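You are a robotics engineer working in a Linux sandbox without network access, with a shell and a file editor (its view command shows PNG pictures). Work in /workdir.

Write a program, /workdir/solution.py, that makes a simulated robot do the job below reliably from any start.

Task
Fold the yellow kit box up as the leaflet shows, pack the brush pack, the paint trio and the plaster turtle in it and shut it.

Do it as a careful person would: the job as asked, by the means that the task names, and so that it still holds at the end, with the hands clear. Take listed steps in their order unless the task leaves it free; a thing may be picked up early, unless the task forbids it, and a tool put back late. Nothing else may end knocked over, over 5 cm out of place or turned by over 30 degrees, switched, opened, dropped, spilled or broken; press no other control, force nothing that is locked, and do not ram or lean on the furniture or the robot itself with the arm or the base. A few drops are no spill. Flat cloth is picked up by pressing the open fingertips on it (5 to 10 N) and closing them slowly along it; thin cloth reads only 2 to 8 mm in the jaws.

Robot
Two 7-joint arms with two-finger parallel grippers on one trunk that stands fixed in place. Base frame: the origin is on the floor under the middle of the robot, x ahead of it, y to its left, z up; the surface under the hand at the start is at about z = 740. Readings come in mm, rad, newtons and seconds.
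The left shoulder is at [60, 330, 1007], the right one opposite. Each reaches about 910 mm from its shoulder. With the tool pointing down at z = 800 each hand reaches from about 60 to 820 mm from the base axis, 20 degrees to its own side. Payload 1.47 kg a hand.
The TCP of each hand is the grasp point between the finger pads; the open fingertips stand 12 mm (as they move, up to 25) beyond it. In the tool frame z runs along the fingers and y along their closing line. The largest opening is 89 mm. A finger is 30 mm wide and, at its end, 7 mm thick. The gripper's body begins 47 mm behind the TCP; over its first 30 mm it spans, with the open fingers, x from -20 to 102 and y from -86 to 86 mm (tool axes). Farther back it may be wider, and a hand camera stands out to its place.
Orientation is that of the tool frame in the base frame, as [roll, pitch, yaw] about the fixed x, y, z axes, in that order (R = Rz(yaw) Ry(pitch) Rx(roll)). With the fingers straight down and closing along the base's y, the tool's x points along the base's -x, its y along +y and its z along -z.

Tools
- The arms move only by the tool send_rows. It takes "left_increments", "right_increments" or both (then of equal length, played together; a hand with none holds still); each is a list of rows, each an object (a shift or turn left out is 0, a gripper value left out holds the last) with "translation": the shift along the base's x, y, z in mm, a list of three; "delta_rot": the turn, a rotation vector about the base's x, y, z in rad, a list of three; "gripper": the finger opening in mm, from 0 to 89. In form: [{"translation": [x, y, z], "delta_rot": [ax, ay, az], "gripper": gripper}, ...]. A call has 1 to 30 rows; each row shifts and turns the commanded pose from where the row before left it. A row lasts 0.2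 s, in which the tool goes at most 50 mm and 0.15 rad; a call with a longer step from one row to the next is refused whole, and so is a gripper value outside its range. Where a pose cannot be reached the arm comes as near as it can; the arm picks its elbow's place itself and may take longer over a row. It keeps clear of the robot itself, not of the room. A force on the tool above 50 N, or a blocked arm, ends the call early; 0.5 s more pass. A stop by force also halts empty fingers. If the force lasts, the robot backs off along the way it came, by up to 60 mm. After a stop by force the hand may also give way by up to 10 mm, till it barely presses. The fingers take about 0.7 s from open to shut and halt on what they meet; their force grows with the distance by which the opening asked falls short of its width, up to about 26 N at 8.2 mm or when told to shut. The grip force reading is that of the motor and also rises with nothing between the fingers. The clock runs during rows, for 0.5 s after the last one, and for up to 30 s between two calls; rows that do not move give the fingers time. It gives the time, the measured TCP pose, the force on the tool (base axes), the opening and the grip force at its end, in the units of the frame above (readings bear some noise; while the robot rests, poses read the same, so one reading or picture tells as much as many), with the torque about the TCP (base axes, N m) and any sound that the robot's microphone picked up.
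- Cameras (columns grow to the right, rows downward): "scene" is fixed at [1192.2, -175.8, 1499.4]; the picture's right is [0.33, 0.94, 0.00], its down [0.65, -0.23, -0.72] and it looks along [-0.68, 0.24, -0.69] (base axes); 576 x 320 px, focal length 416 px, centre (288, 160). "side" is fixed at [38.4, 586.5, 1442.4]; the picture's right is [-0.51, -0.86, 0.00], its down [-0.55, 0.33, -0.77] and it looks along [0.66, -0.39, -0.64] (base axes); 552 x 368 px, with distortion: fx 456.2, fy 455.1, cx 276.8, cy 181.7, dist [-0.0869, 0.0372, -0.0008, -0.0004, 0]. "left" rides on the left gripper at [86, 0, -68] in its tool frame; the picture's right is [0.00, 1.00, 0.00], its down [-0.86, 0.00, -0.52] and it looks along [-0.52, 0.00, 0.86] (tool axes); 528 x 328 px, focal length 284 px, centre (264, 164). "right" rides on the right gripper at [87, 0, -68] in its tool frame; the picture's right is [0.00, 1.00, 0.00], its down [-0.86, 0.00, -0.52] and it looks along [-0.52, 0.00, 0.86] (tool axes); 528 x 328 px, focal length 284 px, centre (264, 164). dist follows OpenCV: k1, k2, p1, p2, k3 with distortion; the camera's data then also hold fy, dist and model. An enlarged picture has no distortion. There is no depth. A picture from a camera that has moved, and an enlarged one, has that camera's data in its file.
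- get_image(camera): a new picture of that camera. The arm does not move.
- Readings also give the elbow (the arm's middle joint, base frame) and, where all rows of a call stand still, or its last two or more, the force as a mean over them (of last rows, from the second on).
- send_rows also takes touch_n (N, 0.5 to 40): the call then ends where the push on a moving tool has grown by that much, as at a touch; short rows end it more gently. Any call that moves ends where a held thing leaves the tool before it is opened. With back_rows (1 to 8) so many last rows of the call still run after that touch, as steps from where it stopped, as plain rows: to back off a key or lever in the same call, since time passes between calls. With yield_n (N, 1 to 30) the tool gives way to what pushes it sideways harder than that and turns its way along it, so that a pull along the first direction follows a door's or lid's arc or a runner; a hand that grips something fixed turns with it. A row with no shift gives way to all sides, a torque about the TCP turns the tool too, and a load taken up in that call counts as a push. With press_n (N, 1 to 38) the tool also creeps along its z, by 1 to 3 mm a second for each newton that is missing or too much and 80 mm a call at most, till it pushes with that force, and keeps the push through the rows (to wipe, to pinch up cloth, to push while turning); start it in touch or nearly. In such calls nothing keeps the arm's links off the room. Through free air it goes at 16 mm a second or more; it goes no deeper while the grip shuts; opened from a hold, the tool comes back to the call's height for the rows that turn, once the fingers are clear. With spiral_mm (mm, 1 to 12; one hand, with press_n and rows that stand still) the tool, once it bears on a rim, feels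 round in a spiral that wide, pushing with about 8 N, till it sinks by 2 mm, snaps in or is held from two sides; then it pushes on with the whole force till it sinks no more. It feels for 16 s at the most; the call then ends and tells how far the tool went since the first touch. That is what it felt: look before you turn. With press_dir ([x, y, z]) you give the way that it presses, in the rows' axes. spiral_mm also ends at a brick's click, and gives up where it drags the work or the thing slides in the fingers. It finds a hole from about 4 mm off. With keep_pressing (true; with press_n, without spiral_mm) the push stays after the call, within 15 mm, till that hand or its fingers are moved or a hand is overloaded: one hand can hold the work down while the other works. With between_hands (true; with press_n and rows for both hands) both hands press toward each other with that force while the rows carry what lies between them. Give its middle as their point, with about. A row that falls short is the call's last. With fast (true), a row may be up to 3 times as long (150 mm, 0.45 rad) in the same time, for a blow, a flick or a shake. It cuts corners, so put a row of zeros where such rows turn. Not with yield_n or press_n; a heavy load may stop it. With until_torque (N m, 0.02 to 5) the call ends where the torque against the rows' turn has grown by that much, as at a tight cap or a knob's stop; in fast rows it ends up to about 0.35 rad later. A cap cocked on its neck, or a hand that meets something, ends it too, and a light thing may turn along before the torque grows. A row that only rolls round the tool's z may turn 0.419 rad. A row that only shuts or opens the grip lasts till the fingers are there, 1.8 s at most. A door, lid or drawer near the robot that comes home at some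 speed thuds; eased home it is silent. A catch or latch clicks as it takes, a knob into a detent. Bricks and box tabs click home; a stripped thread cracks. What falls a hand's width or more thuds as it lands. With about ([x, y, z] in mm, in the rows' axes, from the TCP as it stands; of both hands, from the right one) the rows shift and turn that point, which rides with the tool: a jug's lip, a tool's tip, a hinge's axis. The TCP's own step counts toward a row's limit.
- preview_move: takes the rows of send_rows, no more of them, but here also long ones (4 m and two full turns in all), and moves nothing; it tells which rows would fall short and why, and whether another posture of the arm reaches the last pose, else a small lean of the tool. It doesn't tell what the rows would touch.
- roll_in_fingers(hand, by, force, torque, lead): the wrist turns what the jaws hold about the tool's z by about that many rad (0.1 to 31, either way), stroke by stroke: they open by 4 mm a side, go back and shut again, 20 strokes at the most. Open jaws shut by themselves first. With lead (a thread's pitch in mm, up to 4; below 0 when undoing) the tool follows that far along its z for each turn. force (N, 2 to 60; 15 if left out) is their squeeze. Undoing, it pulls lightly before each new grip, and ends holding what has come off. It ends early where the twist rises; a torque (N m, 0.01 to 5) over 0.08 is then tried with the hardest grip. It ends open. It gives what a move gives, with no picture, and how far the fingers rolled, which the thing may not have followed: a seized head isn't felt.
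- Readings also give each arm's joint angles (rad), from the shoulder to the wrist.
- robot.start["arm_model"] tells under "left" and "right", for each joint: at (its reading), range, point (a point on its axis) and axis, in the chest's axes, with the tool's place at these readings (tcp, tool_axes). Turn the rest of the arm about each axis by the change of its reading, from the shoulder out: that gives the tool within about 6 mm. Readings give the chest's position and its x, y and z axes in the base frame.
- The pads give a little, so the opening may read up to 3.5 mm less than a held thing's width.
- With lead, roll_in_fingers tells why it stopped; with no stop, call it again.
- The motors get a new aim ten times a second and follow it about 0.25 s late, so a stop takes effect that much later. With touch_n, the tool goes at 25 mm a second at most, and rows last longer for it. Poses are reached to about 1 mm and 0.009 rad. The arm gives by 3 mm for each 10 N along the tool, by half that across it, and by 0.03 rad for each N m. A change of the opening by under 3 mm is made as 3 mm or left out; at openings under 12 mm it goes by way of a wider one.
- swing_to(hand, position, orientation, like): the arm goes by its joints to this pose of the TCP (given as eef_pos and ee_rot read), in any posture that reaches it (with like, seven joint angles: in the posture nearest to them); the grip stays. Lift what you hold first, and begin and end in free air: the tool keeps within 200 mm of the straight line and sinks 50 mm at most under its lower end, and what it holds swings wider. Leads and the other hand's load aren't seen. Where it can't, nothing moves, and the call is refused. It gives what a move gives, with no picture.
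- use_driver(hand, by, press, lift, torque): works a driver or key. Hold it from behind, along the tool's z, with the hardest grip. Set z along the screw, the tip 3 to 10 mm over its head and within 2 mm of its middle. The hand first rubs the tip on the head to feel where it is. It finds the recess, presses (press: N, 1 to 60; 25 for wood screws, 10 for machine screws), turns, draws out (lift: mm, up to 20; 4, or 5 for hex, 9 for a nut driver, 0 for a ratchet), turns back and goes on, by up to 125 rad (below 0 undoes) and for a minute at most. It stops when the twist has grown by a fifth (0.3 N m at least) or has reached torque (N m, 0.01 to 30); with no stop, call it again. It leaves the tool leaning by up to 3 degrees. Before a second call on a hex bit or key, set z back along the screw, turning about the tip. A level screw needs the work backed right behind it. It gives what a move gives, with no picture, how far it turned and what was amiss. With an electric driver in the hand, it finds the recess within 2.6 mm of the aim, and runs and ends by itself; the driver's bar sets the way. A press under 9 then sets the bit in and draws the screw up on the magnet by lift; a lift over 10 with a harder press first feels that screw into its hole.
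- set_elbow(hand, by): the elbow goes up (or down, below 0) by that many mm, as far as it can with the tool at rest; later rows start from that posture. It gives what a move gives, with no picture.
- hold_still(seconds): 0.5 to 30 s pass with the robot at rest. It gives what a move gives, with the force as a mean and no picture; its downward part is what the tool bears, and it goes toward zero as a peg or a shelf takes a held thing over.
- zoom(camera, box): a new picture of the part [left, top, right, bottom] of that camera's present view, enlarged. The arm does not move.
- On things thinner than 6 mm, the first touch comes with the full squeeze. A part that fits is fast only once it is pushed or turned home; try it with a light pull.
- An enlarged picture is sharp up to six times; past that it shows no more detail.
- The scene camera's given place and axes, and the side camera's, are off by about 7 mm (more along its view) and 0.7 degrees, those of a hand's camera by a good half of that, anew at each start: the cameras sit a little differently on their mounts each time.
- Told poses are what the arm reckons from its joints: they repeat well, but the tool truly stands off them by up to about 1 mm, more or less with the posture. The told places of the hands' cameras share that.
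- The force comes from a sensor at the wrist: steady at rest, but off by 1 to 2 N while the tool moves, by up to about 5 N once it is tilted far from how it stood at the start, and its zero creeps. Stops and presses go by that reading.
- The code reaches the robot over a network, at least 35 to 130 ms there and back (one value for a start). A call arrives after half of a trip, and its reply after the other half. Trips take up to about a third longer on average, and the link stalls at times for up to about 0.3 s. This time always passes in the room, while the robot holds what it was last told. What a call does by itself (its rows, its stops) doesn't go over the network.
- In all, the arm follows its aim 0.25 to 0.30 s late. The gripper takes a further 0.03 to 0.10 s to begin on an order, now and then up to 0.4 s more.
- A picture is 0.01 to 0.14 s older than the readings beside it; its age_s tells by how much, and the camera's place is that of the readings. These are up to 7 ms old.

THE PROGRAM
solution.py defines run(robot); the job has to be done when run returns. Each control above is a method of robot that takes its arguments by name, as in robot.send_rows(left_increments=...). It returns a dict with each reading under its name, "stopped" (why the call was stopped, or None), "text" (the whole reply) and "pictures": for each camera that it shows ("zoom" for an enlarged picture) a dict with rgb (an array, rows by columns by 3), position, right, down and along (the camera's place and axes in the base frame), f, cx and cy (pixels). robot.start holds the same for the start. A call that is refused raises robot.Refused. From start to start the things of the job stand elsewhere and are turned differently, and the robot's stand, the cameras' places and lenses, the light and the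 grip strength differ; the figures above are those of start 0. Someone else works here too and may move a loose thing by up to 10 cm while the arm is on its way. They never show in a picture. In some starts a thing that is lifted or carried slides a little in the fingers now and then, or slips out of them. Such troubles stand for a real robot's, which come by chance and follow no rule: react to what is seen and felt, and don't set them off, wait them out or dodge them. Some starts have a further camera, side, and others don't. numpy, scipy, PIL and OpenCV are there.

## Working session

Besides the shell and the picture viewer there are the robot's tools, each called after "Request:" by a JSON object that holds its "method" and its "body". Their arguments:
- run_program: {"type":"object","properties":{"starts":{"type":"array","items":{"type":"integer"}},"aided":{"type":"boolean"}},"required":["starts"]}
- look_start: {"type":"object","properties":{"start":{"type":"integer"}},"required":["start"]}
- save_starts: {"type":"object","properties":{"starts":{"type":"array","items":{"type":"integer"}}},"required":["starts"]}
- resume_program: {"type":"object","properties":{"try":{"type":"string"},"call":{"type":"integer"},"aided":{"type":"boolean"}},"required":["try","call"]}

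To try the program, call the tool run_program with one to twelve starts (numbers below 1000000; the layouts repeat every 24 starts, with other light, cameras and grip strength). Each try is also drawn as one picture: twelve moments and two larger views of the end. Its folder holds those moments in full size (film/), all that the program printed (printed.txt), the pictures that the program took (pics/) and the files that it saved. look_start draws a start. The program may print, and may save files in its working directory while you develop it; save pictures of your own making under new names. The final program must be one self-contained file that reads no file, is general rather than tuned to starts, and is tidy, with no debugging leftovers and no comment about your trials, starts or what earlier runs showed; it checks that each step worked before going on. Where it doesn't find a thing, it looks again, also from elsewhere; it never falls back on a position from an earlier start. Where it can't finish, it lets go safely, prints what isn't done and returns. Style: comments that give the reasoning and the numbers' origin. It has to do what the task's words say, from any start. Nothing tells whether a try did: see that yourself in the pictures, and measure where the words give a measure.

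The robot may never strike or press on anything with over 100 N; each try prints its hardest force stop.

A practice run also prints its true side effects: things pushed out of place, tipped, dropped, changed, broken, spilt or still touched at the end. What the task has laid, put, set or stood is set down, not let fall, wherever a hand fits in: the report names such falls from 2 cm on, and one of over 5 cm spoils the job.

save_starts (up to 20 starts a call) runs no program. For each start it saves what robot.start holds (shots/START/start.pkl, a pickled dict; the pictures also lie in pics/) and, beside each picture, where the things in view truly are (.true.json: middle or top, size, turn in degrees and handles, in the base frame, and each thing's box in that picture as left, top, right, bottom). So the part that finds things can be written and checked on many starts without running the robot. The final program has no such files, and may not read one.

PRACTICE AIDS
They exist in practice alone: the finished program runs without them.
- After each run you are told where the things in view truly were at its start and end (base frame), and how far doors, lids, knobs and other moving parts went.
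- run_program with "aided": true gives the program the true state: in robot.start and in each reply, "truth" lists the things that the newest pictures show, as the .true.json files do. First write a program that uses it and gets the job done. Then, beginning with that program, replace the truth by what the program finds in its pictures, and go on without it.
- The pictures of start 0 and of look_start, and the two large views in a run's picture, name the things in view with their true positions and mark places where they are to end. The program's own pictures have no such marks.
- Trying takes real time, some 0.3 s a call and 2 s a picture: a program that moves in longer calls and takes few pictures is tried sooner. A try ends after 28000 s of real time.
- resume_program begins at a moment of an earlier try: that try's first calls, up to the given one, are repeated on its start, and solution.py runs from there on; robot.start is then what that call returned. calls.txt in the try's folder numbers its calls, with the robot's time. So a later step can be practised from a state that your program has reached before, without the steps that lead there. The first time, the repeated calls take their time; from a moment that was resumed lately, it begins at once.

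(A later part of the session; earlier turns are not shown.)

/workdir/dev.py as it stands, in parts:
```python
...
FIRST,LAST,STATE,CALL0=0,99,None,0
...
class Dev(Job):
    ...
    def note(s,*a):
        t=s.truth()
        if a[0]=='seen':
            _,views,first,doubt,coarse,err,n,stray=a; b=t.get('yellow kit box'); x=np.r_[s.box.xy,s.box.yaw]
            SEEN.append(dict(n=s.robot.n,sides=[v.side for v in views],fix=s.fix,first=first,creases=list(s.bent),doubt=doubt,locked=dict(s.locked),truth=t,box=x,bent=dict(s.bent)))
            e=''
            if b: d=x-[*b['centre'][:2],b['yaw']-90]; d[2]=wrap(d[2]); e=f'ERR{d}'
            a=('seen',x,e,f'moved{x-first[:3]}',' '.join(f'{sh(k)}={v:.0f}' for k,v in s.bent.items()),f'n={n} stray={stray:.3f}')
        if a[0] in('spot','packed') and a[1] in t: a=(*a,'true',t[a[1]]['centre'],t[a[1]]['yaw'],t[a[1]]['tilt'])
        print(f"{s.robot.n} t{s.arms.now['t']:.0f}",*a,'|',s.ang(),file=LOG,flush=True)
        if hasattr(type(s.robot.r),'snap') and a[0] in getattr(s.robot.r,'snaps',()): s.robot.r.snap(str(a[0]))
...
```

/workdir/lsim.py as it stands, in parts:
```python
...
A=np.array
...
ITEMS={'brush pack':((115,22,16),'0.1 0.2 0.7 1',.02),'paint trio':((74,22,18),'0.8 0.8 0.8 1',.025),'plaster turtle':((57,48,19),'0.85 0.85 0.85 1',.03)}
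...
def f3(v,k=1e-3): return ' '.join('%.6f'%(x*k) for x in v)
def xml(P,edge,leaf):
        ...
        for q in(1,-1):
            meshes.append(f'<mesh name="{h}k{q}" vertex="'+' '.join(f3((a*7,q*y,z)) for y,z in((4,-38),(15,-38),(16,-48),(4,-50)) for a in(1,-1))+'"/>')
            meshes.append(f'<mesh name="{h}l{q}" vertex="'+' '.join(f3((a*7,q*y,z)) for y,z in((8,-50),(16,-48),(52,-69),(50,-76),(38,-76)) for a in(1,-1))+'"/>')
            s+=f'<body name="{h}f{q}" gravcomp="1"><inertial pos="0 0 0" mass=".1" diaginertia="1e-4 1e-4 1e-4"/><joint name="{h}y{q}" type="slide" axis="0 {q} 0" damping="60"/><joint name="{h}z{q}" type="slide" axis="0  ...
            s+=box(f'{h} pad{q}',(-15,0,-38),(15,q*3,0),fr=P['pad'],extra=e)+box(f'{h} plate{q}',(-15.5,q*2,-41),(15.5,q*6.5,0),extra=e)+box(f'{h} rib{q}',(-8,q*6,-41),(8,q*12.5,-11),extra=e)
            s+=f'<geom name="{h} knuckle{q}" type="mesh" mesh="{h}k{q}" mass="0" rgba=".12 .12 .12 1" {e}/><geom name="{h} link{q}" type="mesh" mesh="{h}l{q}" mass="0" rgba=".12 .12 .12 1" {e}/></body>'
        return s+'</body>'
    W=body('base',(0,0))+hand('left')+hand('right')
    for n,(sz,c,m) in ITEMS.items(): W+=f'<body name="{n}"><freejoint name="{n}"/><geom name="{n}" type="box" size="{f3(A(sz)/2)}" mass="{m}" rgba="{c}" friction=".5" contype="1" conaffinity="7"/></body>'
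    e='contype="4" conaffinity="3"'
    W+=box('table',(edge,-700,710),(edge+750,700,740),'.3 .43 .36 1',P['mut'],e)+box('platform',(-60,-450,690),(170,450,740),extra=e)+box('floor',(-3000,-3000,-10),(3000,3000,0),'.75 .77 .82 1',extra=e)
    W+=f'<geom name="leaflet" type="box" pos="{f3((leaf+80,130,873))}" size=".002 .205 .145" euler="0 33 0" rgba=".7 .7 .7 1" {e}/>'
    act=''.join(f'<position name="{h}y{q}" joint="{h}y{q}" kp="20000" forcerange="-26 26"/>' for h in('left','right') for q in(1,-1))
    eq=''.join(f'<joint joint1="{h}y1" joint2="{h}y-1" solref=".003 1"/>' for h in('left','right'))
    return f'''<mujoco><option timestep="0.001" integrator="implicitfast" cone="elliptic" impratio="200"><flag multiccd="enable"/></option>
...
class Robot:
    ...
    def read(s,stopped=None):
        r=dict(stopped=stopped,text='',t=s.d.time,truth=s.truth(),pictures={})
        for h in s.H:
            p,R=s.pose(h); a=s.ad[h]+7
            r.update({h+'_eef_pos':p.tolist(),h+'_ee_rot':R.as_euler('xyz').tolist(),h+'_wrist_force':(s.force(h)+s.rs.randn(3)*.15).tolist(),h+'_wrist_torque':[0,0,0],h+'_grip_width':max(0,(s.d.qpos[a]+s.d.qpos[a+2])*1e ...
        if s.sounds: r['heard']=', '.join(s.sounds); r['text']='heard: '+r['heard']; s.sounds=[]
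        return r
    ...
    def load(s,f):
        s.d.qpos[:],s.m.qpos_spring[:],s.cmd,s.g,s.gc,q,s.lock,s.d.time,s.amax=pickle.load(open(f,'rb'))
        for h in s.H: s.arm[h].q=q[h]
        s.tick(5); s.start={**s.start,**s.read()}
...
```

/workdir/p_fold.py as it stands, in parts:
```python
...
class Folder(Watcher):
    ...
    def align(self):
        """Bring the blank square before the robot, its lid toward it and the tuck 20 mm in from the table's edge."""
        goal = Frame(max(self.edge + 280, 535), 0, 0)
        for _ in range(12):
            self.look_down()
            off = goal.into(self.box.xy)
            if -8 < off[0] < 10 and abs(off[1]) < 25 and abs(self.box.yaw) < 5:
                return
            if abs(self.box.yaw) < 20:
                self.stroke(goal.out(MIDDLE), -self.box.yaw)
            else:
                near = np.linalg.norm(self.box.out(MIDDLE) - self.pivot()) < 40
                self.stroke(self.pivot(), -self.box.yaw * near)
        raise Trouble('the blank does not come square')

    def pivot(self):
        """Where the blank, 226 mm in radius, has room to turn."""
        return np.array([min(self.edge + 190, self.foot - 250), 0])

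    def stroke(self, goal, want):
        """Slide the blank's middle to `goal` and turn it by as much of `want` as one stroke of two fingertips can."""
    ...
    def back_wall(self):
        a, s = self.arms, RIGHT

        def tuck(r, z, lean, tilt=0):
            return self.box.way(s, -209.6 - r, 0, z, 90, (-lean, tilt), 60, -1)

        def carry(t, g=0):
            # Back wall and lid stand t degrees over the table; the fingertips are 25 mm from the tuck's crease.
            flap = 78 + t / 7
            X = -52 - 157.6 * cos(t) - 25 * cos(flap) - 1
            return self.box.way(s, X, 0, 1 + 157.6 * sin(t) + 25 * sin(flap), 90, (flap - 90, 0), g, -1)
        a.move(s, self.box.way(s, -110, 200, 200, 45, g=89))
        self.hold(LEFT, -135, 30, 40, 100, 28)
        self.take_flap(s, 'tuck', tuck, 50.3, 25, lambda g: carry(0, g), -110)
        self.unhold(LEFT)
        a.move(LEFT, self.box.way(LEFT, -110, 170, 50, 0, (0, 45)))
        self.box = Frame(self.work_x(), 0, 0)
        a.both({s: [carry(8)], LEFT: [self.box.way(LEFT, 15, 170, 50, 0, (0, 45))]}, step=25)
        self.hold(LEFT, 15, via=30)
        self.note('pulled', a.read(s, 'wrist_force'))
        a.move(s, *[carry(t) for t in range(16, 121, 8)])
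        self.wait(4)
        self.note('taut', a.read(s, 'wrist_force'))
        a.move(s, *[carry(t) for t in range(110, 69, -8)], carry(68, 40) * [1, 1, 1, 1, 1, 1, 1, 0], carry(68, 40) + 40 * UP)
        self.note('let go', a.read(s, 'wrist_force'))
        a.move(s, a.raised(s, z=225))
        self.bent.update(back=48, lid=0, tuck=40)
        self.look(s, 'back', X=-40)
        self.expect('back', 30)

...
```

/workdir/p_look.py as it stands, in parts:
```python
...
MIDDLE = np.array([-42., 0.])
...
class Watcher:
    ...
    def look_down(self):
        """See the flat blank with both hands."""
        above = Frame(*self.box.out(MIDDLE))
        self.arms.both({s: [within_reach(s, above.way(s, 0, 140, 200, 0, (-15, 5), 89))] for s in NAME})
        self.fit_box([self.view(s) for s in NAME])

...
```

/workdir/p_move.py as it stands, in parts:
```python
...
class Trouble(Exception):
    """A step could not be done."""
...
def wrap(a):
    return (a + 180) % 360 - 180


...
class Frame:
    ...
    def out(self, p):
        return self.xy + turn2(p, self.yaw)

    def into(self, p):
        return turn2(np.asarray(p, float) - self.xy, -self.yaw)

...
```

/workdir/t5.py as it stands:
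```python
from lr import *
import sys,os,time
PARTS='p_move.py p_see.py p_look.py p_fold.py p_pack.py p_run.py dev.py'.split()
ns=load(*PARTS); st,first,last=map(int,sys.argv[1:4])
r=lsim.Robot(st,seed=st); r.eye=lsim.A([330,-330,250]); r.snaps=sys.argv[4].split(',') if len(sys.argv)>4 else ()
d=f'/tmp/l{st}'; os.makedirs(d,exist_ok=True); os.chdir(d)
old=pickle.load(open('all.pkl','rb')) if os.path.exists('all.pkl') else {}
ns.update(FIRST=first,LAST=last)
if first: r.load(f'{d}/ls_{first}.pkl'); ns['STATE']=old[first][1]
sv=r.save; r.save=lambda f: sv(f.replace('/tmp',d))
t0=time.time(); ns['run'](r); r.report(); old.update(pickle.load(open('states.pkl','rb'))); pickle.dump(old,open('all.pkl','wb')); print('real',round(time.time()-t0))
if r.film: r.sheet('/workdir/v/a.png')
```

```bash
cd /workdir && python3 - <<'E'
s=open('lsim.py').read()
old=s[s.index("    for n,(sz,c,m) in ITEMS.items(): W+="):s.index("    e='contype=\"4\"")]
new='''    def cyl(x,y,z0,z1,r,c): return f'<geom type="cylinder" pos="{f3((x,y,(z0+z1)/2))}" size="{r/1e3} {(z1-z0)/2e3}" rgba="{c} 1" mass="0" contype="0" conaffinity="0"/>'
    VIS={'brush pack':'','paint trio':''.join(cyl(x,0,-9,8.5,11,'.9 .9 .9')+cyl(x,0,8,9,7.5,c) for x,c in((-26,'.8 .12 .12'),(0,'.9 .7 .1'),(26,'.1 .5 .2'))),
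         'plaster turtle':cyl(-6,0,-9,3,20,'.9 .9 .87')+cyl(-6,0,0,8,13,'.9 .9 .87')+cyl(21.5,0,-7,2,7,'.9 .9 .87')+''.join(cyl(x-6,y,-9,-2,6,'.9 .9 .87') for x in(-13,13) for y in(-18,18))}
    for n,(sz,c,m) in ITEMS.items(): W+=f'<body name="{n}"><freejoint name="{n}"/><geom name="{n}" type="box" size="{f3(A(sz)/2)}" mass="{m}" rgba="{c}" group="{2*bool(VIS[n])}" friction=".5" contype="1" conaffinity="7"/>{VIS[n]}</body>'
'''
s=s.replace(old,new)
open('lsim.py','w').write(s)
E
(timeout 550 python3 t5.py 16 0 2 > /tmp/o16 2>&1 &  timeout 550 python3 t5.py 10 0 2 > /tmp/o10 2>&1; wait); cat /tmp/o16 /tmp/o10; cut -c1-200 /tmp/l16/notes.txt
```

```text
ERR 2 squaring the blank ['align:638'] Trouble('the blank does not come square')
t=156 calls=133 pics=40 maxF=23 minarm=(np.float64(183.21520292208095), 'body', 'body', 74) hits= {}
real 48
ERR 2 squaring the blank ['align:638'] Trouble('the blank does not come square')
t=146 calls=120 pics=37 maxF=28 minarm=(np.float64(177.6990482183886), 'lump', 'body', 13) hits= {}
real 47
== 0 finding the blank and the things (call 0)
22 t30 calibrated [np.float64(0.0), np.float64(0.0), np.float64(0.0), np.float64(0.0), np.float64(0.0), np.float64(0.0), np.float64(0.0), np.float64(0.0), np.float64(0.0), np.float64(0.0)] |  box=406,
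22 t30 spot brush pack [(np.float64(0.95), array([ 618.8, -241.5]), 68), (np.float64(0.98), array([ 619. , -241.4]), 68), (np.float64(0.91), array([ 618.9, -243. ]), 68)] true [619.0, -242.0, 748.0] 6
22 t30 spot paint trio [(np.float64(0.51), array([ 474.3, -298.5]), 268), (np.float64(0.61), array([ 474.5, -298.7]), 268)] true [474.0, -299.0, 749.0] -92.0 0.0 |  box=406,-30,-0,154,0.0
22 t30 spot plaster turtle [(np.float64(0.97), array([377.4, 317.4]), -20), (np.float64(0.97), array([377.6, 317.5]), -20)] true [383.0, 315.0, 749.5] -20.0 0.0 |  box=406,-30,-0,154,0.0
22 t30 bearings {1: array([-2.1,  0.9, -1.7,  0. , -0.2,  0.1]), -1: array([-2.2, -2.9, -0.7,  0.5, -0.1, -0.4])} 248.0 698.0 |  box=406,-30,-0,154,0.0
== 1 making room (call 22)
24 t32 spot paint trio [(np.float64(0.77), array([ 474. , -299.4]), 268)] true [474.0, -299.0, 749.0] -92.0 0.0 |  box=406,-30,-0,154,0.0
26 t33 spot paint trio [(np.float64(0.78), array([ 474.1, -299.9]), 268)] true [474.0, -299.0, 749.0] -92.0 0.0 |  box=406,-30,-0,154,0.0
28 t36 gripped 21.86822860921536 26.0 [-0.1 -0.1 -0.1] |  box=406,-30,-0,154,0.0
29 t37 carried 21.868228482017845 [-0.   0.2 -0.1] None |  box=406,-30,-0,154,0.0
30 t40 carried 21.868235390684287 [-0.   0.3 -0.4] None |  box=406,-30,-0,154,0.0
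31 t41 down 7.00998356735829  [ 0.  -0.1 -0.3] 21.868241731816827 |  box=406,-30,-0,154,0.0
35 t45 spot paint trio [(np.float64(0.78), array([ 550.3, -360. ]), 0)] true [549.2, -360.4, 749.0] -0.0 0.0 |  box=406,-30,-0,154,0.0
37 t48 spot brush pack [(np.float64(0.97), array([ 618.9, -241.6]), 68)] true [619.0, -242.0, 748.0] 68.0 0.0 |  box=406,-30,-0,154,0.0
39 t49 spot brush pack [(np.float64(0.97), array([ 619.1, -241.7]), 68)] true [619.0, -242.0, 748.0] 68.0 0.0 |  box=406,-30,-0,154,0.0
41 t52 gripped 21.842610144952335 26.0 [-0.1  0.1  0. ] |  box=406,-30,-0,154,0.0
42 t53 carried 21.842564168765676 [ 0.   0.1 -0.1] None |  box=406,-30,-0,154,0.0
43 t56 carried 21.84257761433697 [ 0.1  0.1 -0.3] None |  box=406,-30,-0,154,0.0
44 t58 down 5.917367001406433  [-0.  -0.1 -0.1] 21.842494555965448 |  box=406,-30,-0,154,0.0
48 t61 spot brush pack [(np.float64(0.98), array([ 558., -440.]), 0)] true [558.0, -440.4, 748.0] -180.0 0.0 |  box=406,-30,-0,154,0.0
== 2 squaring the blank (call 49)
52 t65 seen [406.  -29.5 154. ] ERR[0.  0.5 0. ] moved[0.  0.1 0. ]  n=346 stray=0.000 |  box=406,-30,-0,154,0.0
54 t68 press [-3.4  2.2 11.8] [-3.6 -2.5 12.6] 0.0 |  box=406,-30,-0,154,0.1
56 t71 stroke [400.2  18.4] 154.01506555173694 |  box=403,4,0,154,0.1
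59 t72 seen [402.7   4.2 153.9] ERR[ 0.   0.5 -0. ] moved[  2.5 -14.2  -0.1]  n=351 stray=0.000 |  box=403,4,0,154,0.1
61 t75 press [-3.5  2.4 11.9] [-3.4 -2.6 12.8] -77.29736130794902 |  box=403,4,-0,154,0.1
63 t81 stroke [447.7  40.9] 76.58905504464428 |  box=446,39,0,90,0.1
66 t83 seen [446.1  39.6  89.7] ERR[ 0.1  0.5 -0. ] moved[-1.7 -1.3 13.1]  n=339 stray=0.000 |  box=446,39,0,90,0.1
68 t85 press [-4.2  2.8 11.9] [-3.6 -2.5 12.2] -89.68491336515768 |  box=446,39,0,90,0.1
70 t92 stroke [480.   0.] 0.0 |  box=488,13,0,33,0.0
73 t93 seen [488.6  13.3  32.8] ERR[ 0.1  0.4 -0. ] moved[ 8.6 13.3 32.8]  n=346 stray=0.000 |  box=488,13,0,33,0.0
75 t96 press [-3.7  2.8 12.7] [-3.6 -2.8 13.1] -32.77011949347033 |  box=488,13,-0,33,0.0
77 t100 stroke [480.   0.] 0.0 |  box=488,4,-0,14,0.0
80 t101 seen [488.3   4.5  14.3] ERR[-0.   0.4  0. ] moved[ 8.3  4.5 14.3]  n=342 stray=0.000 |  box=488,4,-0,14,0.0
82 t103 press [-3.8  2.7 12.3] [-3.8 -2.8 12. ] -14.314264506925838 |  box=488,4,-0,14,0.0
84 t107 stroke [535.   0.] 0.0 |  box=515,3,0,9,0.1
87 t108 seen [515.1   3.2   8.9] ERR[ 0.1  0.4 -0. ] moved[-19.9   3.2   8.9]  n=413 stray=0.000 |  box=515,3,0,9,0.1
89 t110 press [-3.7  2.5 12.6] [-3.8 -2.9 13.1] -8.89690553840353 |  box=515,3,-0,9,0.0
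91 t114 stroke [535.   0.] 0.0 |  box=519,2,-0,8,0.1
94 t115 seen [519.3   2.5   7.7] ERR[0.1 0.4 0. ] moved[-15.7   2.5   7.7]  n=401 stray=0.000 |  box=519,2,-0,8,0.1
96 t117 press [-3.8  2.6 12.6] [-3.6 -2.7 12.6] -7.70447439495311 |  box=519,2,-0,8,0.0
98 t121 stroke [535.   0.] 0.0 |  box=520,2,-0,7,0.0
101 t122 seen [520.4   2.3   7.4] ERR[0.1 0.4 0.1] moved[-14.6   2.3   7.4]  n=399 stray=0.000 |  box=520,2,-0,7,0.0
103 t125 press [-4.6  2.6 11.8] [-4.6 -3.  11.9] -7.355624957871754 |  box=520,2,-0,7,0.1
105 t128 stroke [535.   0.] 0.0 |  box=521,2,-0,7,0.0
108 t129 seen [521.1   2.2   7.1] ERR[0.1 0.4 0. ] moved[-13.9   2.2   7.1]  n=395 stray=0.000 |  box=521,2,-0,7,0.0
110 t132 press [-3.5  2.6 12.8] [-4.7 -2.7 12. ] -7.133171088665449 |  box=521,2,-0,7,0.1
112 t135 stroke [535.   0.] 0.0 |  box=522,2,-0,7,0.1
115 t136 seen [521.6   2.2   7. ] ERR[ 0.1  0.4 -0. ] moved[-13.4   2.2   7. ]  n=398 stray=0.000 |  box=522,2,-0,7,0.1
117 t139 press [-3.8  2.7 12.3] [-3.8 -2.8 12.6] -6.967380981175694 |  box=522,2,-0,7,0.1
119 t142 stroke [535.   0.] 0.0 |  box=522,2,-0,7,0.1
122 t143 seen [522.1   2.1   6.8] ERR[0.1 0.4 0. ] moved[-12.9   2.1   6.8]  n=396 stray=0.000 |  box=522,2,-0,7,0.1
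124 t146 press [-3.7  2.6 12.6] [-4.9 -2.7 11.7] -6.806377896250609 |  box=522,2,-0,7,0.0
126 t149 stroke [535.   0.] 0.0 |  box=522,2,-0,7,0.1
129 t150 seen [522.4   2.1   6.7] ERR[0.1 0.5 0. ] moved[-12.6   2.1   6.7]  n=394 stray=0.000 |  box=522,2,-0,7,0.1
131 t153 press [-3.6  2.7 12.6] [-3.9 -2.4 12.7] -6.727657785136103 |  box=522,2,-0,7,0.1
133 t156 stroke [535.   0.] 0.0 |  box=523,2,0,7,0.1
ERR 2 squaring the blank ['align:638'] Trouble('the blank does not come square')
```

```bash
cd /workdir && python3 - <<'E'
s=open('p_fold.py').read()
a=s.index("        goal = Frame(max(self.edge + 280"); b=s.index("    def pivot(")
s=s[:a]+'''        goal, meant = Frame(max(self.edge + 280, 535), 0, 0), None
        for _ in range(12):
            self.look_down()
            off = goal.into(self.box.xy)
            if -8 < off[0] < 10 and abs(off[1]) < 25 and abs(self.box.yaw) < 5:
                return
            now = np.r_[self.box.out(MIDDLE), self.box.yaw]
            if abs(now[2]) < 25:
                move = np.r_[goal.out(MIDDLE), 0] - now
            else:
                move = np.r_[self.pivot(), 0] - now
                move[2] *= np.linalg.norm(move[:2]) < 40
            if meant is not None:
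                # The arms give and the fingertips creep: allow for what the last stroke fell short by.
                short = np.r_[meant[:2] - now[:2], wrap(meant[2] - now[2])]
                move += np.clip(short, [-10, -10, -5], [10, 10, 5]) * (short * move > 0)
            self.stroke(now[:2] + move[:2], move[2])
            meant = np.r_[self.box.out(MIDDLE), self.box.yaw]
        raise Trouble('the blank does not come square')

'''+s[b:]
open('p_fold.py','w').write(s)
s=open('dev.py').read()
s=s.replace("""        print(f"{s.robot.n} t{s""","""        if a[0]=='calibrated': a=(a[0],np.array(a[1])*100)
        if a[0]=='spot': a=(*a[:2],' '.join(f'{q:.2f}{p}{y}' for q,p,y in a[2]),*a[3:])
        a=[round(float(x),1) if isinstance(x,float) else x for x in a]
        print(f"{s.robot.n} t{s""")
open('dev.py','w').write(s)
E
cat > b.sh <<'E'
#!/bin/bash
# b.sh FIRST LAST [run dir to resume from]
cd /workdir; cat p_move.py p_see.py p_look.py p_fold.py p_pack.py p_run.py dev.py > solution.py
python3 - "$@" <<'P'
import sys,pickle,glob
f,l=int(sys.argv[1]),int(sys.argv[2]); st,c=None,0
if f:
    d=glob.glob(f'runs/{sys.argv[3]}*')[0]; c,st=pickle.load(open(d+'/states.pkl','rb'))[f]; print('resume',d,'call',c)
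open('solution.py','a').write(f'FIRST,LAST,STATE,CALL0={f},{l},{st!r},{c}\n')
P
python3 -m py_compile solution.py
E
chmod +x b.sh
(timeout 550 python3 t5.py 16 2 12 > /tmp/o16 2>&1 &  timeout 550 python3 t5.py 10 2 12 > /tmp/o10 2>&1; wait); cat /tmp/o16 /tmp/o10; grep -E "^==|seen|ERR|STOP|HEARD|pinched" /tmp/l16/notes.txt | cut -c1-230
```

```text
ERR 6 locking the second side wall ['second_side:1212', 'side_wall:897', 'move:154', 'both:158'] Trouble('a move was cut short (force above 50 N (right))')
t=386 calls=216 pics=28 maxF=50 minarm=(np.float64(28.219126586727896), 'lump', 'body', 211) hits= {('left body', 'right lid wing'): np.float64(6.4), ('right body', 'tuck flap'): 0, ('left body', 'right wall top'): np.float64(29.8), ('right body', 'lid'): np.float64(0.6)}
real 98
ERR 5 locking the first side wall ['first_side:1206', 'side_wall:909', 'move:154', 'both:158'] Trouble('a move was cut short (force above 50 N (left))')
t=334 calls=191 pics=29 maxF=54 minarm=(np.float64(28.650354867613714), 'body', 'lump', 184) hits= {('left body', 'tuck flap'): np.float64(0.1), ('right body', 'tuck flap'): np.float64(0.6), ('left lump', 'tuck flap'): np.float64(10.9)}
real 86
== 2 squaring the blank (call 0)
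3 t65 seen [406.  -29.5 154. ] ERR[0.  0.5 0. ] moved[0.  0.1 0. ]  n=346 stray=0.000 |  box=406,-30,-0,154,0.0
10 t72 seen [402.9   4.1 153.9] ERR[-0.   0.4  0.1] moved[  2.6 -14.3  -0.2]  n=350 stray=0.000 |  box=403,4,0,154,0.1
17 t83 seen [442.6  47.9  90. ] ERR[0.1 0.5 0. ] moved[-2.6 -3.  13.5]  n=341 stray=0.000 |  box=442,47,0,90,0.1
25 t96 seen [487.8  11.6  33.5] ERR[0.1 0.4 0. ] moved[15.1 15.2 38.5]  n=341 stray=0.000 |  box=488,11,0,34,0.0
32 t104 seen [477.6   5.5  10.7] ERR[-0.1  0.3 -0. ] moved[ 7.8 -0.8 15.7]  n=347 stray=0.000 |  box=478,5,0,11,0.1
39 t113 seen [515.1   9.    3.9] ERR[ 0.1  0.5 -0. ] moved[-19.7   2.6   8.9]  n=432 stray=0.000 |  box=515,8,-0,4,0.1
46 t120 seen [534.    2.4  -0.1] ERR[0.1 0.4 0. ] moved[-10.8   6.1   4.9]  n=401 stray=0.000 |  box=534,2,-0,-0,0.1
== 3 raising the front and back walls (call 46)
52 t128 seen [534.4   1.9   0.1] ERR[0.2 0.7 0. ] moved[ 0.4 -0.5  0.2] tuck=1 n=241 stray=0.000 |  box=534,1,0,0,0.1
59 t141 pinched [5.7 0.5 0.8] 1.4552966426531486 | tuck=77 box=536,2,0,1,0.1
71 t159 seen [468.3  -2.8   0.4] ERR[ 0.3  0.8 -0. ] moved[ 0.3 -2.8  0.4] back=52 tuck=40 lid=3 n=193 stray=0.000 | back=53 lid=3 tuck=14 box=468,-4,0,0,0.1
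77 t164 seen [467.5  -2.2   0.6] ERR[0.1 0.7 0. ] moved[-0.8  0.7  0.2] front=1 back=53 tuck=13 lid=3 n=203 stray=0.000 | back=53 lid=3 tuck=14 box=467,-3,-0,1,0.0
86 t176 seen [467.3  -2.    0.4] ERR[0.1 0.9 0. ] moved[-0.2  0.2 -0.2] front=23 back=56 tuck=14 lid=3 n=198 stray=0.000 | front=24 back=56 lid=3 tuck=14 box=467,-3,0,0,0.1
93 t182 seen [467.   -1.8   0.5] ERR[ 0.2  0.8 -0. ] moved[-0.3  0.2  0. ] front=23 back=56 tuck=13 lid=3 n=205 stray=0.000 | front=23 back=57 lid=3 tuck=14 box=467,-3,0,0,0.1
109 t218 seen [467.1  -3.    0.5] ERR[-0.   0.6 -0. ] moved[ 0.  -1.2  0. ] front=92 back=90 tuck=12 lid=4 n=171 stray=0.000 | front=92 back=90 lid=4 tuck=12 box=467,-4,-0,0,0.1
== 4 folding the ears in (call 111)
116 t226 seen [466.   -1.8   0.8] ERR[-0.3  1.   0.1] moved[-1.1  1.3  0.3] front=91 back=89 tuck=11 lid=5 n=140 stray=0.000 | front=92 back=89 lid=4 tuck=12 box=466,-3,0,1,0.1
128 t251 seen [466.1  -2.3   0.8] ERR[-0.3  0.7  0.1] moved[ 0.2 -0.5  0. ] Rfe=90 Rbe=90 front=81 back=79 tuck=26 lid=3 n=173 stray=0.009 | front=82 back=79 lid=3 tuck=12 Rfe=97 Rbe=95 box=466,-3,0,1,0.1
136 t260 seen [467.5  -1.9   0.2] ERR[0.4 0.1 0.2] moved[ 1.4  0.4 -0.6] Rfe=90 Rbe=90 front=81 back=82 tuck=11 lid=5 n=137 stray=0.000 | front=82 back=82 lid=3 tuck=12 Rfe=97 Rbe=95 box=467,-2,-0,0,0.1
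148 t285 seen [471.    0.8  -2.3] ERR[0.1 0.  0. ] moved[ 3.5  2.7 -2.5] Lfe=90 Lbe=90 Rfe=90 Rbe=91 front=81 back=81 tuck=-16 lid=21 n=172 stray=0.002 | front=82 back=89 lid=4 tuck=12 Lfe=94 Lbe=77 Lw=5 Rfe=96 Rbe=95 box=471,1,0,
== 5 locking the first side wall (call 153)
155 t300 seen [471.9   1.4  -3.3] ERR[-0.3 -0.2 -0.2] moved[ 0.8  0.6 -1. ] Li=-2 Lfe=89 Lbe=90 Rfe=90 Rbe=91 front=89 back=80 tuck=7 lid=22 n=218 stray=0.010 | front=89 back=92 lid=4 tuck=6 Lfe=94 Lbe=77 Lw=5 Rfe=96 Rbe=95 box=47
162 t314 pinched [-1.6 29.4  2.6] 0.9640484096369267 | front=87 back=90 lid=4 tuck=7 Lfe=93 Lbe=78 Lo=6 Lt=9 Li=62 Lw=5 Rfe=95 Rbe=94 box=475,-2,-0,-3,0.1
   HEARD 180 click, click
186 t346 seen [477.6  -0.1  -8. ] ERR[-2.2  1.  -2. ] moved[ 5.8 -1.5 -4.7] Rfe=90 Rbe=91 front=83 back=90 tuck=-14 lid=9 n=242 stray=0.006 | front=84 back=91 lid=4 tuck=7 Lw=5 Rfe=95 Rbe=94 box=480,-1,-0,-6,0.1
== 6 locking the second side wall (call 188)
190 t350 seen [477.7  -2.9  -6.1] ERR[0.  0.6 0.1] moved[ 0.1 -2.8  1.8] Rfe=89 Rbe=91 front=83 back=90 tuck=-13 lid=9 n=193 stray=0.000 | front=84 back=90 lid=3 tuck=7 Lw=5 Rfe=95 Rbe=94 box=478,-4,-0,-6,0.1
195 t356 seen [480.   -6.4  -4.9] ERR[ 0.2  0.7 -0. ] moved[ 2.3 -3.5  1.2] Ri=-0 Rfe=89 Rbe=91 front=84 back=89 tuck=8 lid=3 n=175 stray=0.000 | front=84 back=89 lid=4 tuck=7 Lw=5 Rfe=95 Rbe=94 box=480,-7,-0,-5,0.1
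202 t369 pinched [ 1.3 29.  -2.9] 0.9471669914095722 | front=83 back=85 lid=3 tuck=7 Lw=5 Rfe=94 Rbe=93 Ro=7 Rt=10 Ri=60 box=484,-5,-0,-4,0.0
   STOP 216 force above 50 N (right)
ERR 6 locking the second side wall ['second_side:1212', 'side_wall:897', 'move:154', 'both:158'] Trouble('a move was cut short (force above 50 N (right))')
```

```bash
cd /workdir && ls runs | tail -16 | tr '\n' ' '; cut -c1-200 runs/044*/printed.txt | grep -v "^   shot" | head -60; cut -c1-200 runs/045*/printed.txt | head -24
```

```text
051_start17 052_start17 053_start17 054_start17 055_start24 055_start25 055_start29 055_start32 055_start33 055_start34 055_start38 055_start40 055_start42 055_start45 055_start46 055_start47 35 hold [-4.2  1.1 31.2] [-1.5 -0.8 -1.3] |  box=621,-2,0,2,0
39 down 0.601847387035491 [-0.5 -0.4  5.1] |  box=622,-2,0,2,0
40 at edge -0.6936976197098943 [-7.4 -0.9  5.5] |  box=622,-2,0,2,0
44 lifting [-5.5 -1.7  4. ] | Tk=55 box=622,-1,0,2,0
48 stood [-1.8  0.3  0.2] | Tk=76 box=622,-1,0,2,0
50 pinched [3.  1.1 0.1] 2.0 | Tk=77 box=623,-1,0,2,0
57 hold [-4.7  0.1 30. ] [-0.9  0.2 -0.1] | B=5 RT=2 Lid=5 Tk=69 box=509,1,0,0,0
57 pulled [ 1.6  0.6 -0.7] | B=5 RT=2 Lid=5 Tk=69 box=509,1,0,0,0
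65 taut [0.6 0.1 2.3] | B=115 RT=3 Lid=7 Tk=-27 box=510,1,0,0,0
68 let go [ 0.1 -0.1  0. ] | B=60 RT=3 Tk=5 box=510,1,0,0,0
73 hold [-3.8  1.4 31.5] [ 0.2 -0.3  0.4] | B=58 Tk=5 box=509,3,0,1,0
79 down 1.177574255663103 [-0.3 -0.5  2.9] | B=58 box=509,3,0,1,0
80 at edge -0.4167468076203704 [6.  0.1 1.1] | B=58 box=509,3,0,1,0
84 lifting [ 5.4 -0.3  2.7] | F=54 B=58 box=509,3,0,0,0
92 hold [-3.6 -0.7 29.6] [-0.7 -0.  -0.2] | F=23 B=57 RT=-2 RI=2 box=505,5,0,1,0
96 behind [ 0.1 -0.3  0.3] | B=57 RT=-2 RI=2 Tk=5 box=505,5,0,1,0
101 over 6.304609397173282 [-5.7 -2.7  9.4] | LBe=-8 RBe=-9 B=147 RT=-2 RI=2 box=505,5,0,1,0
102 over 2.7068286910867734 [-5.8 -3.7 11.5] | LBe=-15 RBe=-16 B=150 RT=-2 RI=2 box=505,5,0,1,0
102 over 0.8906151142538792 [-5.8 -4.  11.7] | LBe=-22 RBe=-22 B=152 RT=-2 RI=2 box=505,5,0,1,0
108 overbent [-1.6 -1.7  5.9] | LBe=-39 RBe=-39 B=156 RT=-2 RI=2 box=505,5,0,1,0
111 back done [ 0.  -0.1  0.3] | RBe=-16 F=23 B=92 RI=2 Tk=4 box=505,5,0,1,0
118 over 7.751954620615911 [ 3.  -1.4  6.9] | LFe=-6 RFe=-8 RBe=-16 F=146 B=92 box=505,5,0,1,0
119 over 5.157096121889756 [ 2.6 -1.3  8.3] | LFe=-12 RFe=-12 RBe=-16 F=148 B=92 box=505,5,0,1,0
120 over 3.209115683540688 [ 1.8 -2.9 10.8] | LFe=-17 RFe=-17 RBe=-16 F=150 B=92 box=505,5,0,1,0
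125 overbent [ 1.6 -1.4  7. ] | LFe=-28 RFe=-28 RBe=-16 F=154 B=92 box=505,5,0,1,0
127 front done | LFe=-11 RFe=-11 RBe=-16 F=90 Tk=4 box=505,5,0,1,0
135 hold [-6.   1.9 29.9] [ 0.3 -0.3  0.3] | LFe=-11 RFe=-11 RBe=-16 F=90 B=91 Tk=4 box=504,7,0,2,0
142 ear -1 [ 0.1  0.2 -0.6] | LFe=-11 RFe=-11 LBe=157 RBe=-16 F=90 B=82 box=504,7,0,1,0
147    let go | LFe=-11 RFe=-11 LBe=90 RBe=-16 F=90 B=82 box=504,7,0,1,0
152 ear 1 [-0.8 -0.3 -0.2] | LFe=162 RFe=-11 LBe=90 RBe=-16 F=85 B=82 box=505,7,0,1,0
158    let go | LFe=92 RFe=-11 LBe=90 RBe=-16 F=84 B=82 box=505,7,0,1,0
158 ears | LFe=92 RFe=-11 LBe=90 RBe=-16 F=84 B=82 box=505,7,0,1,0
168 hold [-4.8 -0.2 28.2] [-0.1 -0.3  0.2] | LFe=92 RFe=-11 LBe=90 F=84 B=82 box=503,8,0,2,0
175 ear -1 [0.4 0.4 0. ] | LFe=92 RFe=-11 LBe=90 RBe=160 F=84 B=81 box=503,8,0,2,0
180    let go | LFe=92 RFe=-11 LBe=90 RBe=92 F=84 B=81 box=503,8,0,2,0
186 ear 1 [-0.5  0.1  0.3] | LFe=92 RFe=158 LBe=90 RBe=92 F=84 B=81 box=503,8,0,2,0
192    let go | LFe=92 RFe=90 LBe=90 RBe=78 F=84 B=80 box=503,8,0,2,0
192 ears | LFe=92 RFe=90 LBe=90 RBe=78 F=84 B=80 box=503,8,0,2,0
196 seat front [ 4.9 -0.1  0.1] | LFe=92 RFe=90 LBe=90 RBe=78 F=92 B=80 box=503,9,0,2,0
202 seat back [-0.8 -0.3 -0.1] | LFe=92 LBe=90 F=90 B=92 Lid=9 LW=-3 Tk=4 box=503,9,0,2,0
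205 seated | LFe=92 RFe=90 LBe=90 F=90 B=91 box=503,9,0,2,0
208 down 1.0473140117395587 [-0.6  0.6  3.2] | LFe=92 RFe=90 LBe=90 RBe=78 F=90 B=91 box=503,9,0,2,0
210 at edge 0.273167969077484 [-1.   8.2  2.8] | LFe=92 RFe=90 LBe=90 RBe=78 F=90 B=91 box=503,8,0,2,0
213 lifting [-0.9  5.7  6.8] | LFe=92 RFe=90 LBe=90 RBe=78 F=90 B=91 RT=8 RI=47 box=503,8,0,2,0
217 stood [0.  1.1 0.4] | LFe=92 RFe=90 LBe=90 RBe=78 F=90 B=90 RO=9 RT=13 RI=50 box=503,8,0,2,0
218 pinched [ 1.5 -5.3 -0.1] 2.0 | LFe=92 RFe=90 LBe=90 RBe=78 F=90 B=90 RO=9 RT=12 RI=54 box=503,8,0,3,0
221 outer up [ 1.6  0.8 -4.4] | LFe=92 RFe=90 LBe=90 RBe=89 F=90 B=84 LO=3 RO=85 RT=-4 RI=6 box=503,8,4,3,3
ERR ['main:505', 'side_wall:416', 'move:149', 'both:153'] Trouble('a move was cut short (stopped in row 2 (right hand): the force on the tool passed its limit at 50 N (the readings are from after the 
208 down 0.9511183333939925 [-2.3  0.4  6.3] H [-2.7  0.7 28.4] | LFe=92 RFe=90 LBe=90 RBe=78 F=90 B=91 box=503,9,0,2,0
209 at edge 0.6224973139791032 [-0.7  7.4  4.5] H [-2.8  0.6 28.5] | LFe=92 RFe=90 LBe=90 RBe=78 F=90 B=91 box=503,8,0,2,0
213 lifting [-1.1  6.1  6.6] H [-2.9  0.4 28.3] | LFe=92 RFe=90 LBe=90 RBe=78 F=90 B=91 RT=8 RI=45 box=503,8,0,2,0
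218 stood [-0.5  0.7  0. ] H [-2.8  0.2 28.6] | LFe=92 RFe=90 LBe=90 RBe=78 F=90 B=90 RO=8 RT=13 RI=51 box=503,8,0,3,0
219 pinched [ 2.4 -3.1  0. ] 2.0 H [-2.9  0.3 28.4] | LFe=92 RFe=90 LBe=90 RBe=78 F=90 B=90 RO=8 RT=14 RI=55 box=503,8,0,3,0
222 outer up [-1.6  0.8  4.4] H [-2.4  0.6 28.3] | LFe=92 RFe=90 LBe=90 RBe=89 F=90 B=84 RO=88 RT=-5 RI=7 box=503,8,0,3,0
223 open [-0.4  0.3  1.5] H [-3.   0.6 28.5] | LFe=92 RFe=90 LBe=90 RBe=92 F=90 B=84 RO=88 RT=2 RI=20 box=503,8,0,3,0
   shot LFe=92 RFe=90 LBe=90 RBe=92 F=90 B=84 RO=88 RT=2 RI=20 box=503,8,0,3,0
224 over 86 [0.3 0.4 0.5] H [-3.   0.2 28.3] | LFe=92 RFe=90 LBe=90 RBe=92 F=90 B=84 RO=90 RT=2 RI=24 box=503,8,0,3,0
225 over 80 [-0.9  3.6  3.1] H [-2.6  0.3 28.7] | LFe=92 RFe=95 LBe=90 RBe=92 F=90 B=84 RO=91 RT=13 RI=40 box=503,8,0,3,0
226 over 74 [-0.8  2.9  3.8] H [-2.6  0.3 28.2] | LFe=92 RFe=106 LBe=90 RBe=96 F=90 B=84 RO=91 RT=42 RI=42 box=503,8,0,3,0
226 over 68 [0.9 0.3 2.5] H [-2.7  0.3 28.4] | LFe=92 RFe=95 LBe=90 RBe=92 F=90 B=84 RO=90 RT=68 RI=44 box=503,8,0,3,0
227 over 63 [-0.3 -0.5  3.2] H [-2.6  0.4 28.7] | LFe=92 RFe=90 LBe=90 RBe=89 F=90 B=85 RO=87 RT=84 RI=45 box=503,8,0,3,0
228 over 59 [-0.2 -0.7  2. ] H [-2.6  0.4 28.4] | LFe=92 RFe=89 LBe=90 RBe=89 F=90 B=85 RO=89 RT=94 RI=51 box=503,8,0,3,0
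229 over 57 [-0.7 -0.9  0.9] H [-2.5  0.5 28.3] | LFe=92 RFe=89 LBe=90 RBe=89 F=90 B=85 RO=89 RT=98 RI=55 box=503,8,0,3,0
233 behind [-0.1  0.1 -0.4] H [-2.6  0.3 28.6] | LFe=92 RFe=89 LBe=90 RBe=88 F=90 B=86 RO=50 RT=54 RI=29 box=503,8,0,3,0
   shot LFe=92 RFe=89 LBe=90 RBe=88 F=90 B=86 RO=50 RT=54 RI=29 box=503,8,0,3,0
235 upright [ 0.   0.9 -0.4] H [-2.5  0.6 28.5] | LFe=92 RFe=89 LBe=90 RBe=89 F=90 B=86 RO=87 RT=54 RI=29 box=503,8,0,3,0
   shot LFe=92 RFe=89 LBe=90 RBe=89 F=90 B=86 RO=87 RT=54 RI=29 box=503,8,0,3,0
236 narrow [-0.4  0.5  0.2] H [-2.   0.2 27.9] | LFe=92 RFe=90 LBe=90 RBe=92 F=90 B=86 RO=88 RT=54 RI=29 box=503,8,0,3,0
   shot LFe=92 RFe=90 LBe=90 RBe=92 F=90 B=86 RO=88 RT=54 RI=29 box=503,8,0,3,0
239 rolled [ 0.3 -0.5  0.3] H [-1.9  0.6 28.1] | LFe=92 RFe=89 LBe=90 RBe=89 F=90 B=86 RO=89 RT=98 RI=50 box=503,8,0,3,0
   shot LFe=92 RFe=89 LBe=90 RBe=89 F=90 B=86 RO=89 RT=98 RI=50 box=503,8,0,3,0
resume 4
```

```bash
cd /workdir && sed -i 's/self.bent.update(back=48, lid=0, tuck=40)/self.bent.update(back=58, lid=0, tuck=5)/' p_fold.py && ./b.sh 0 12
```

```text
(no output)
```

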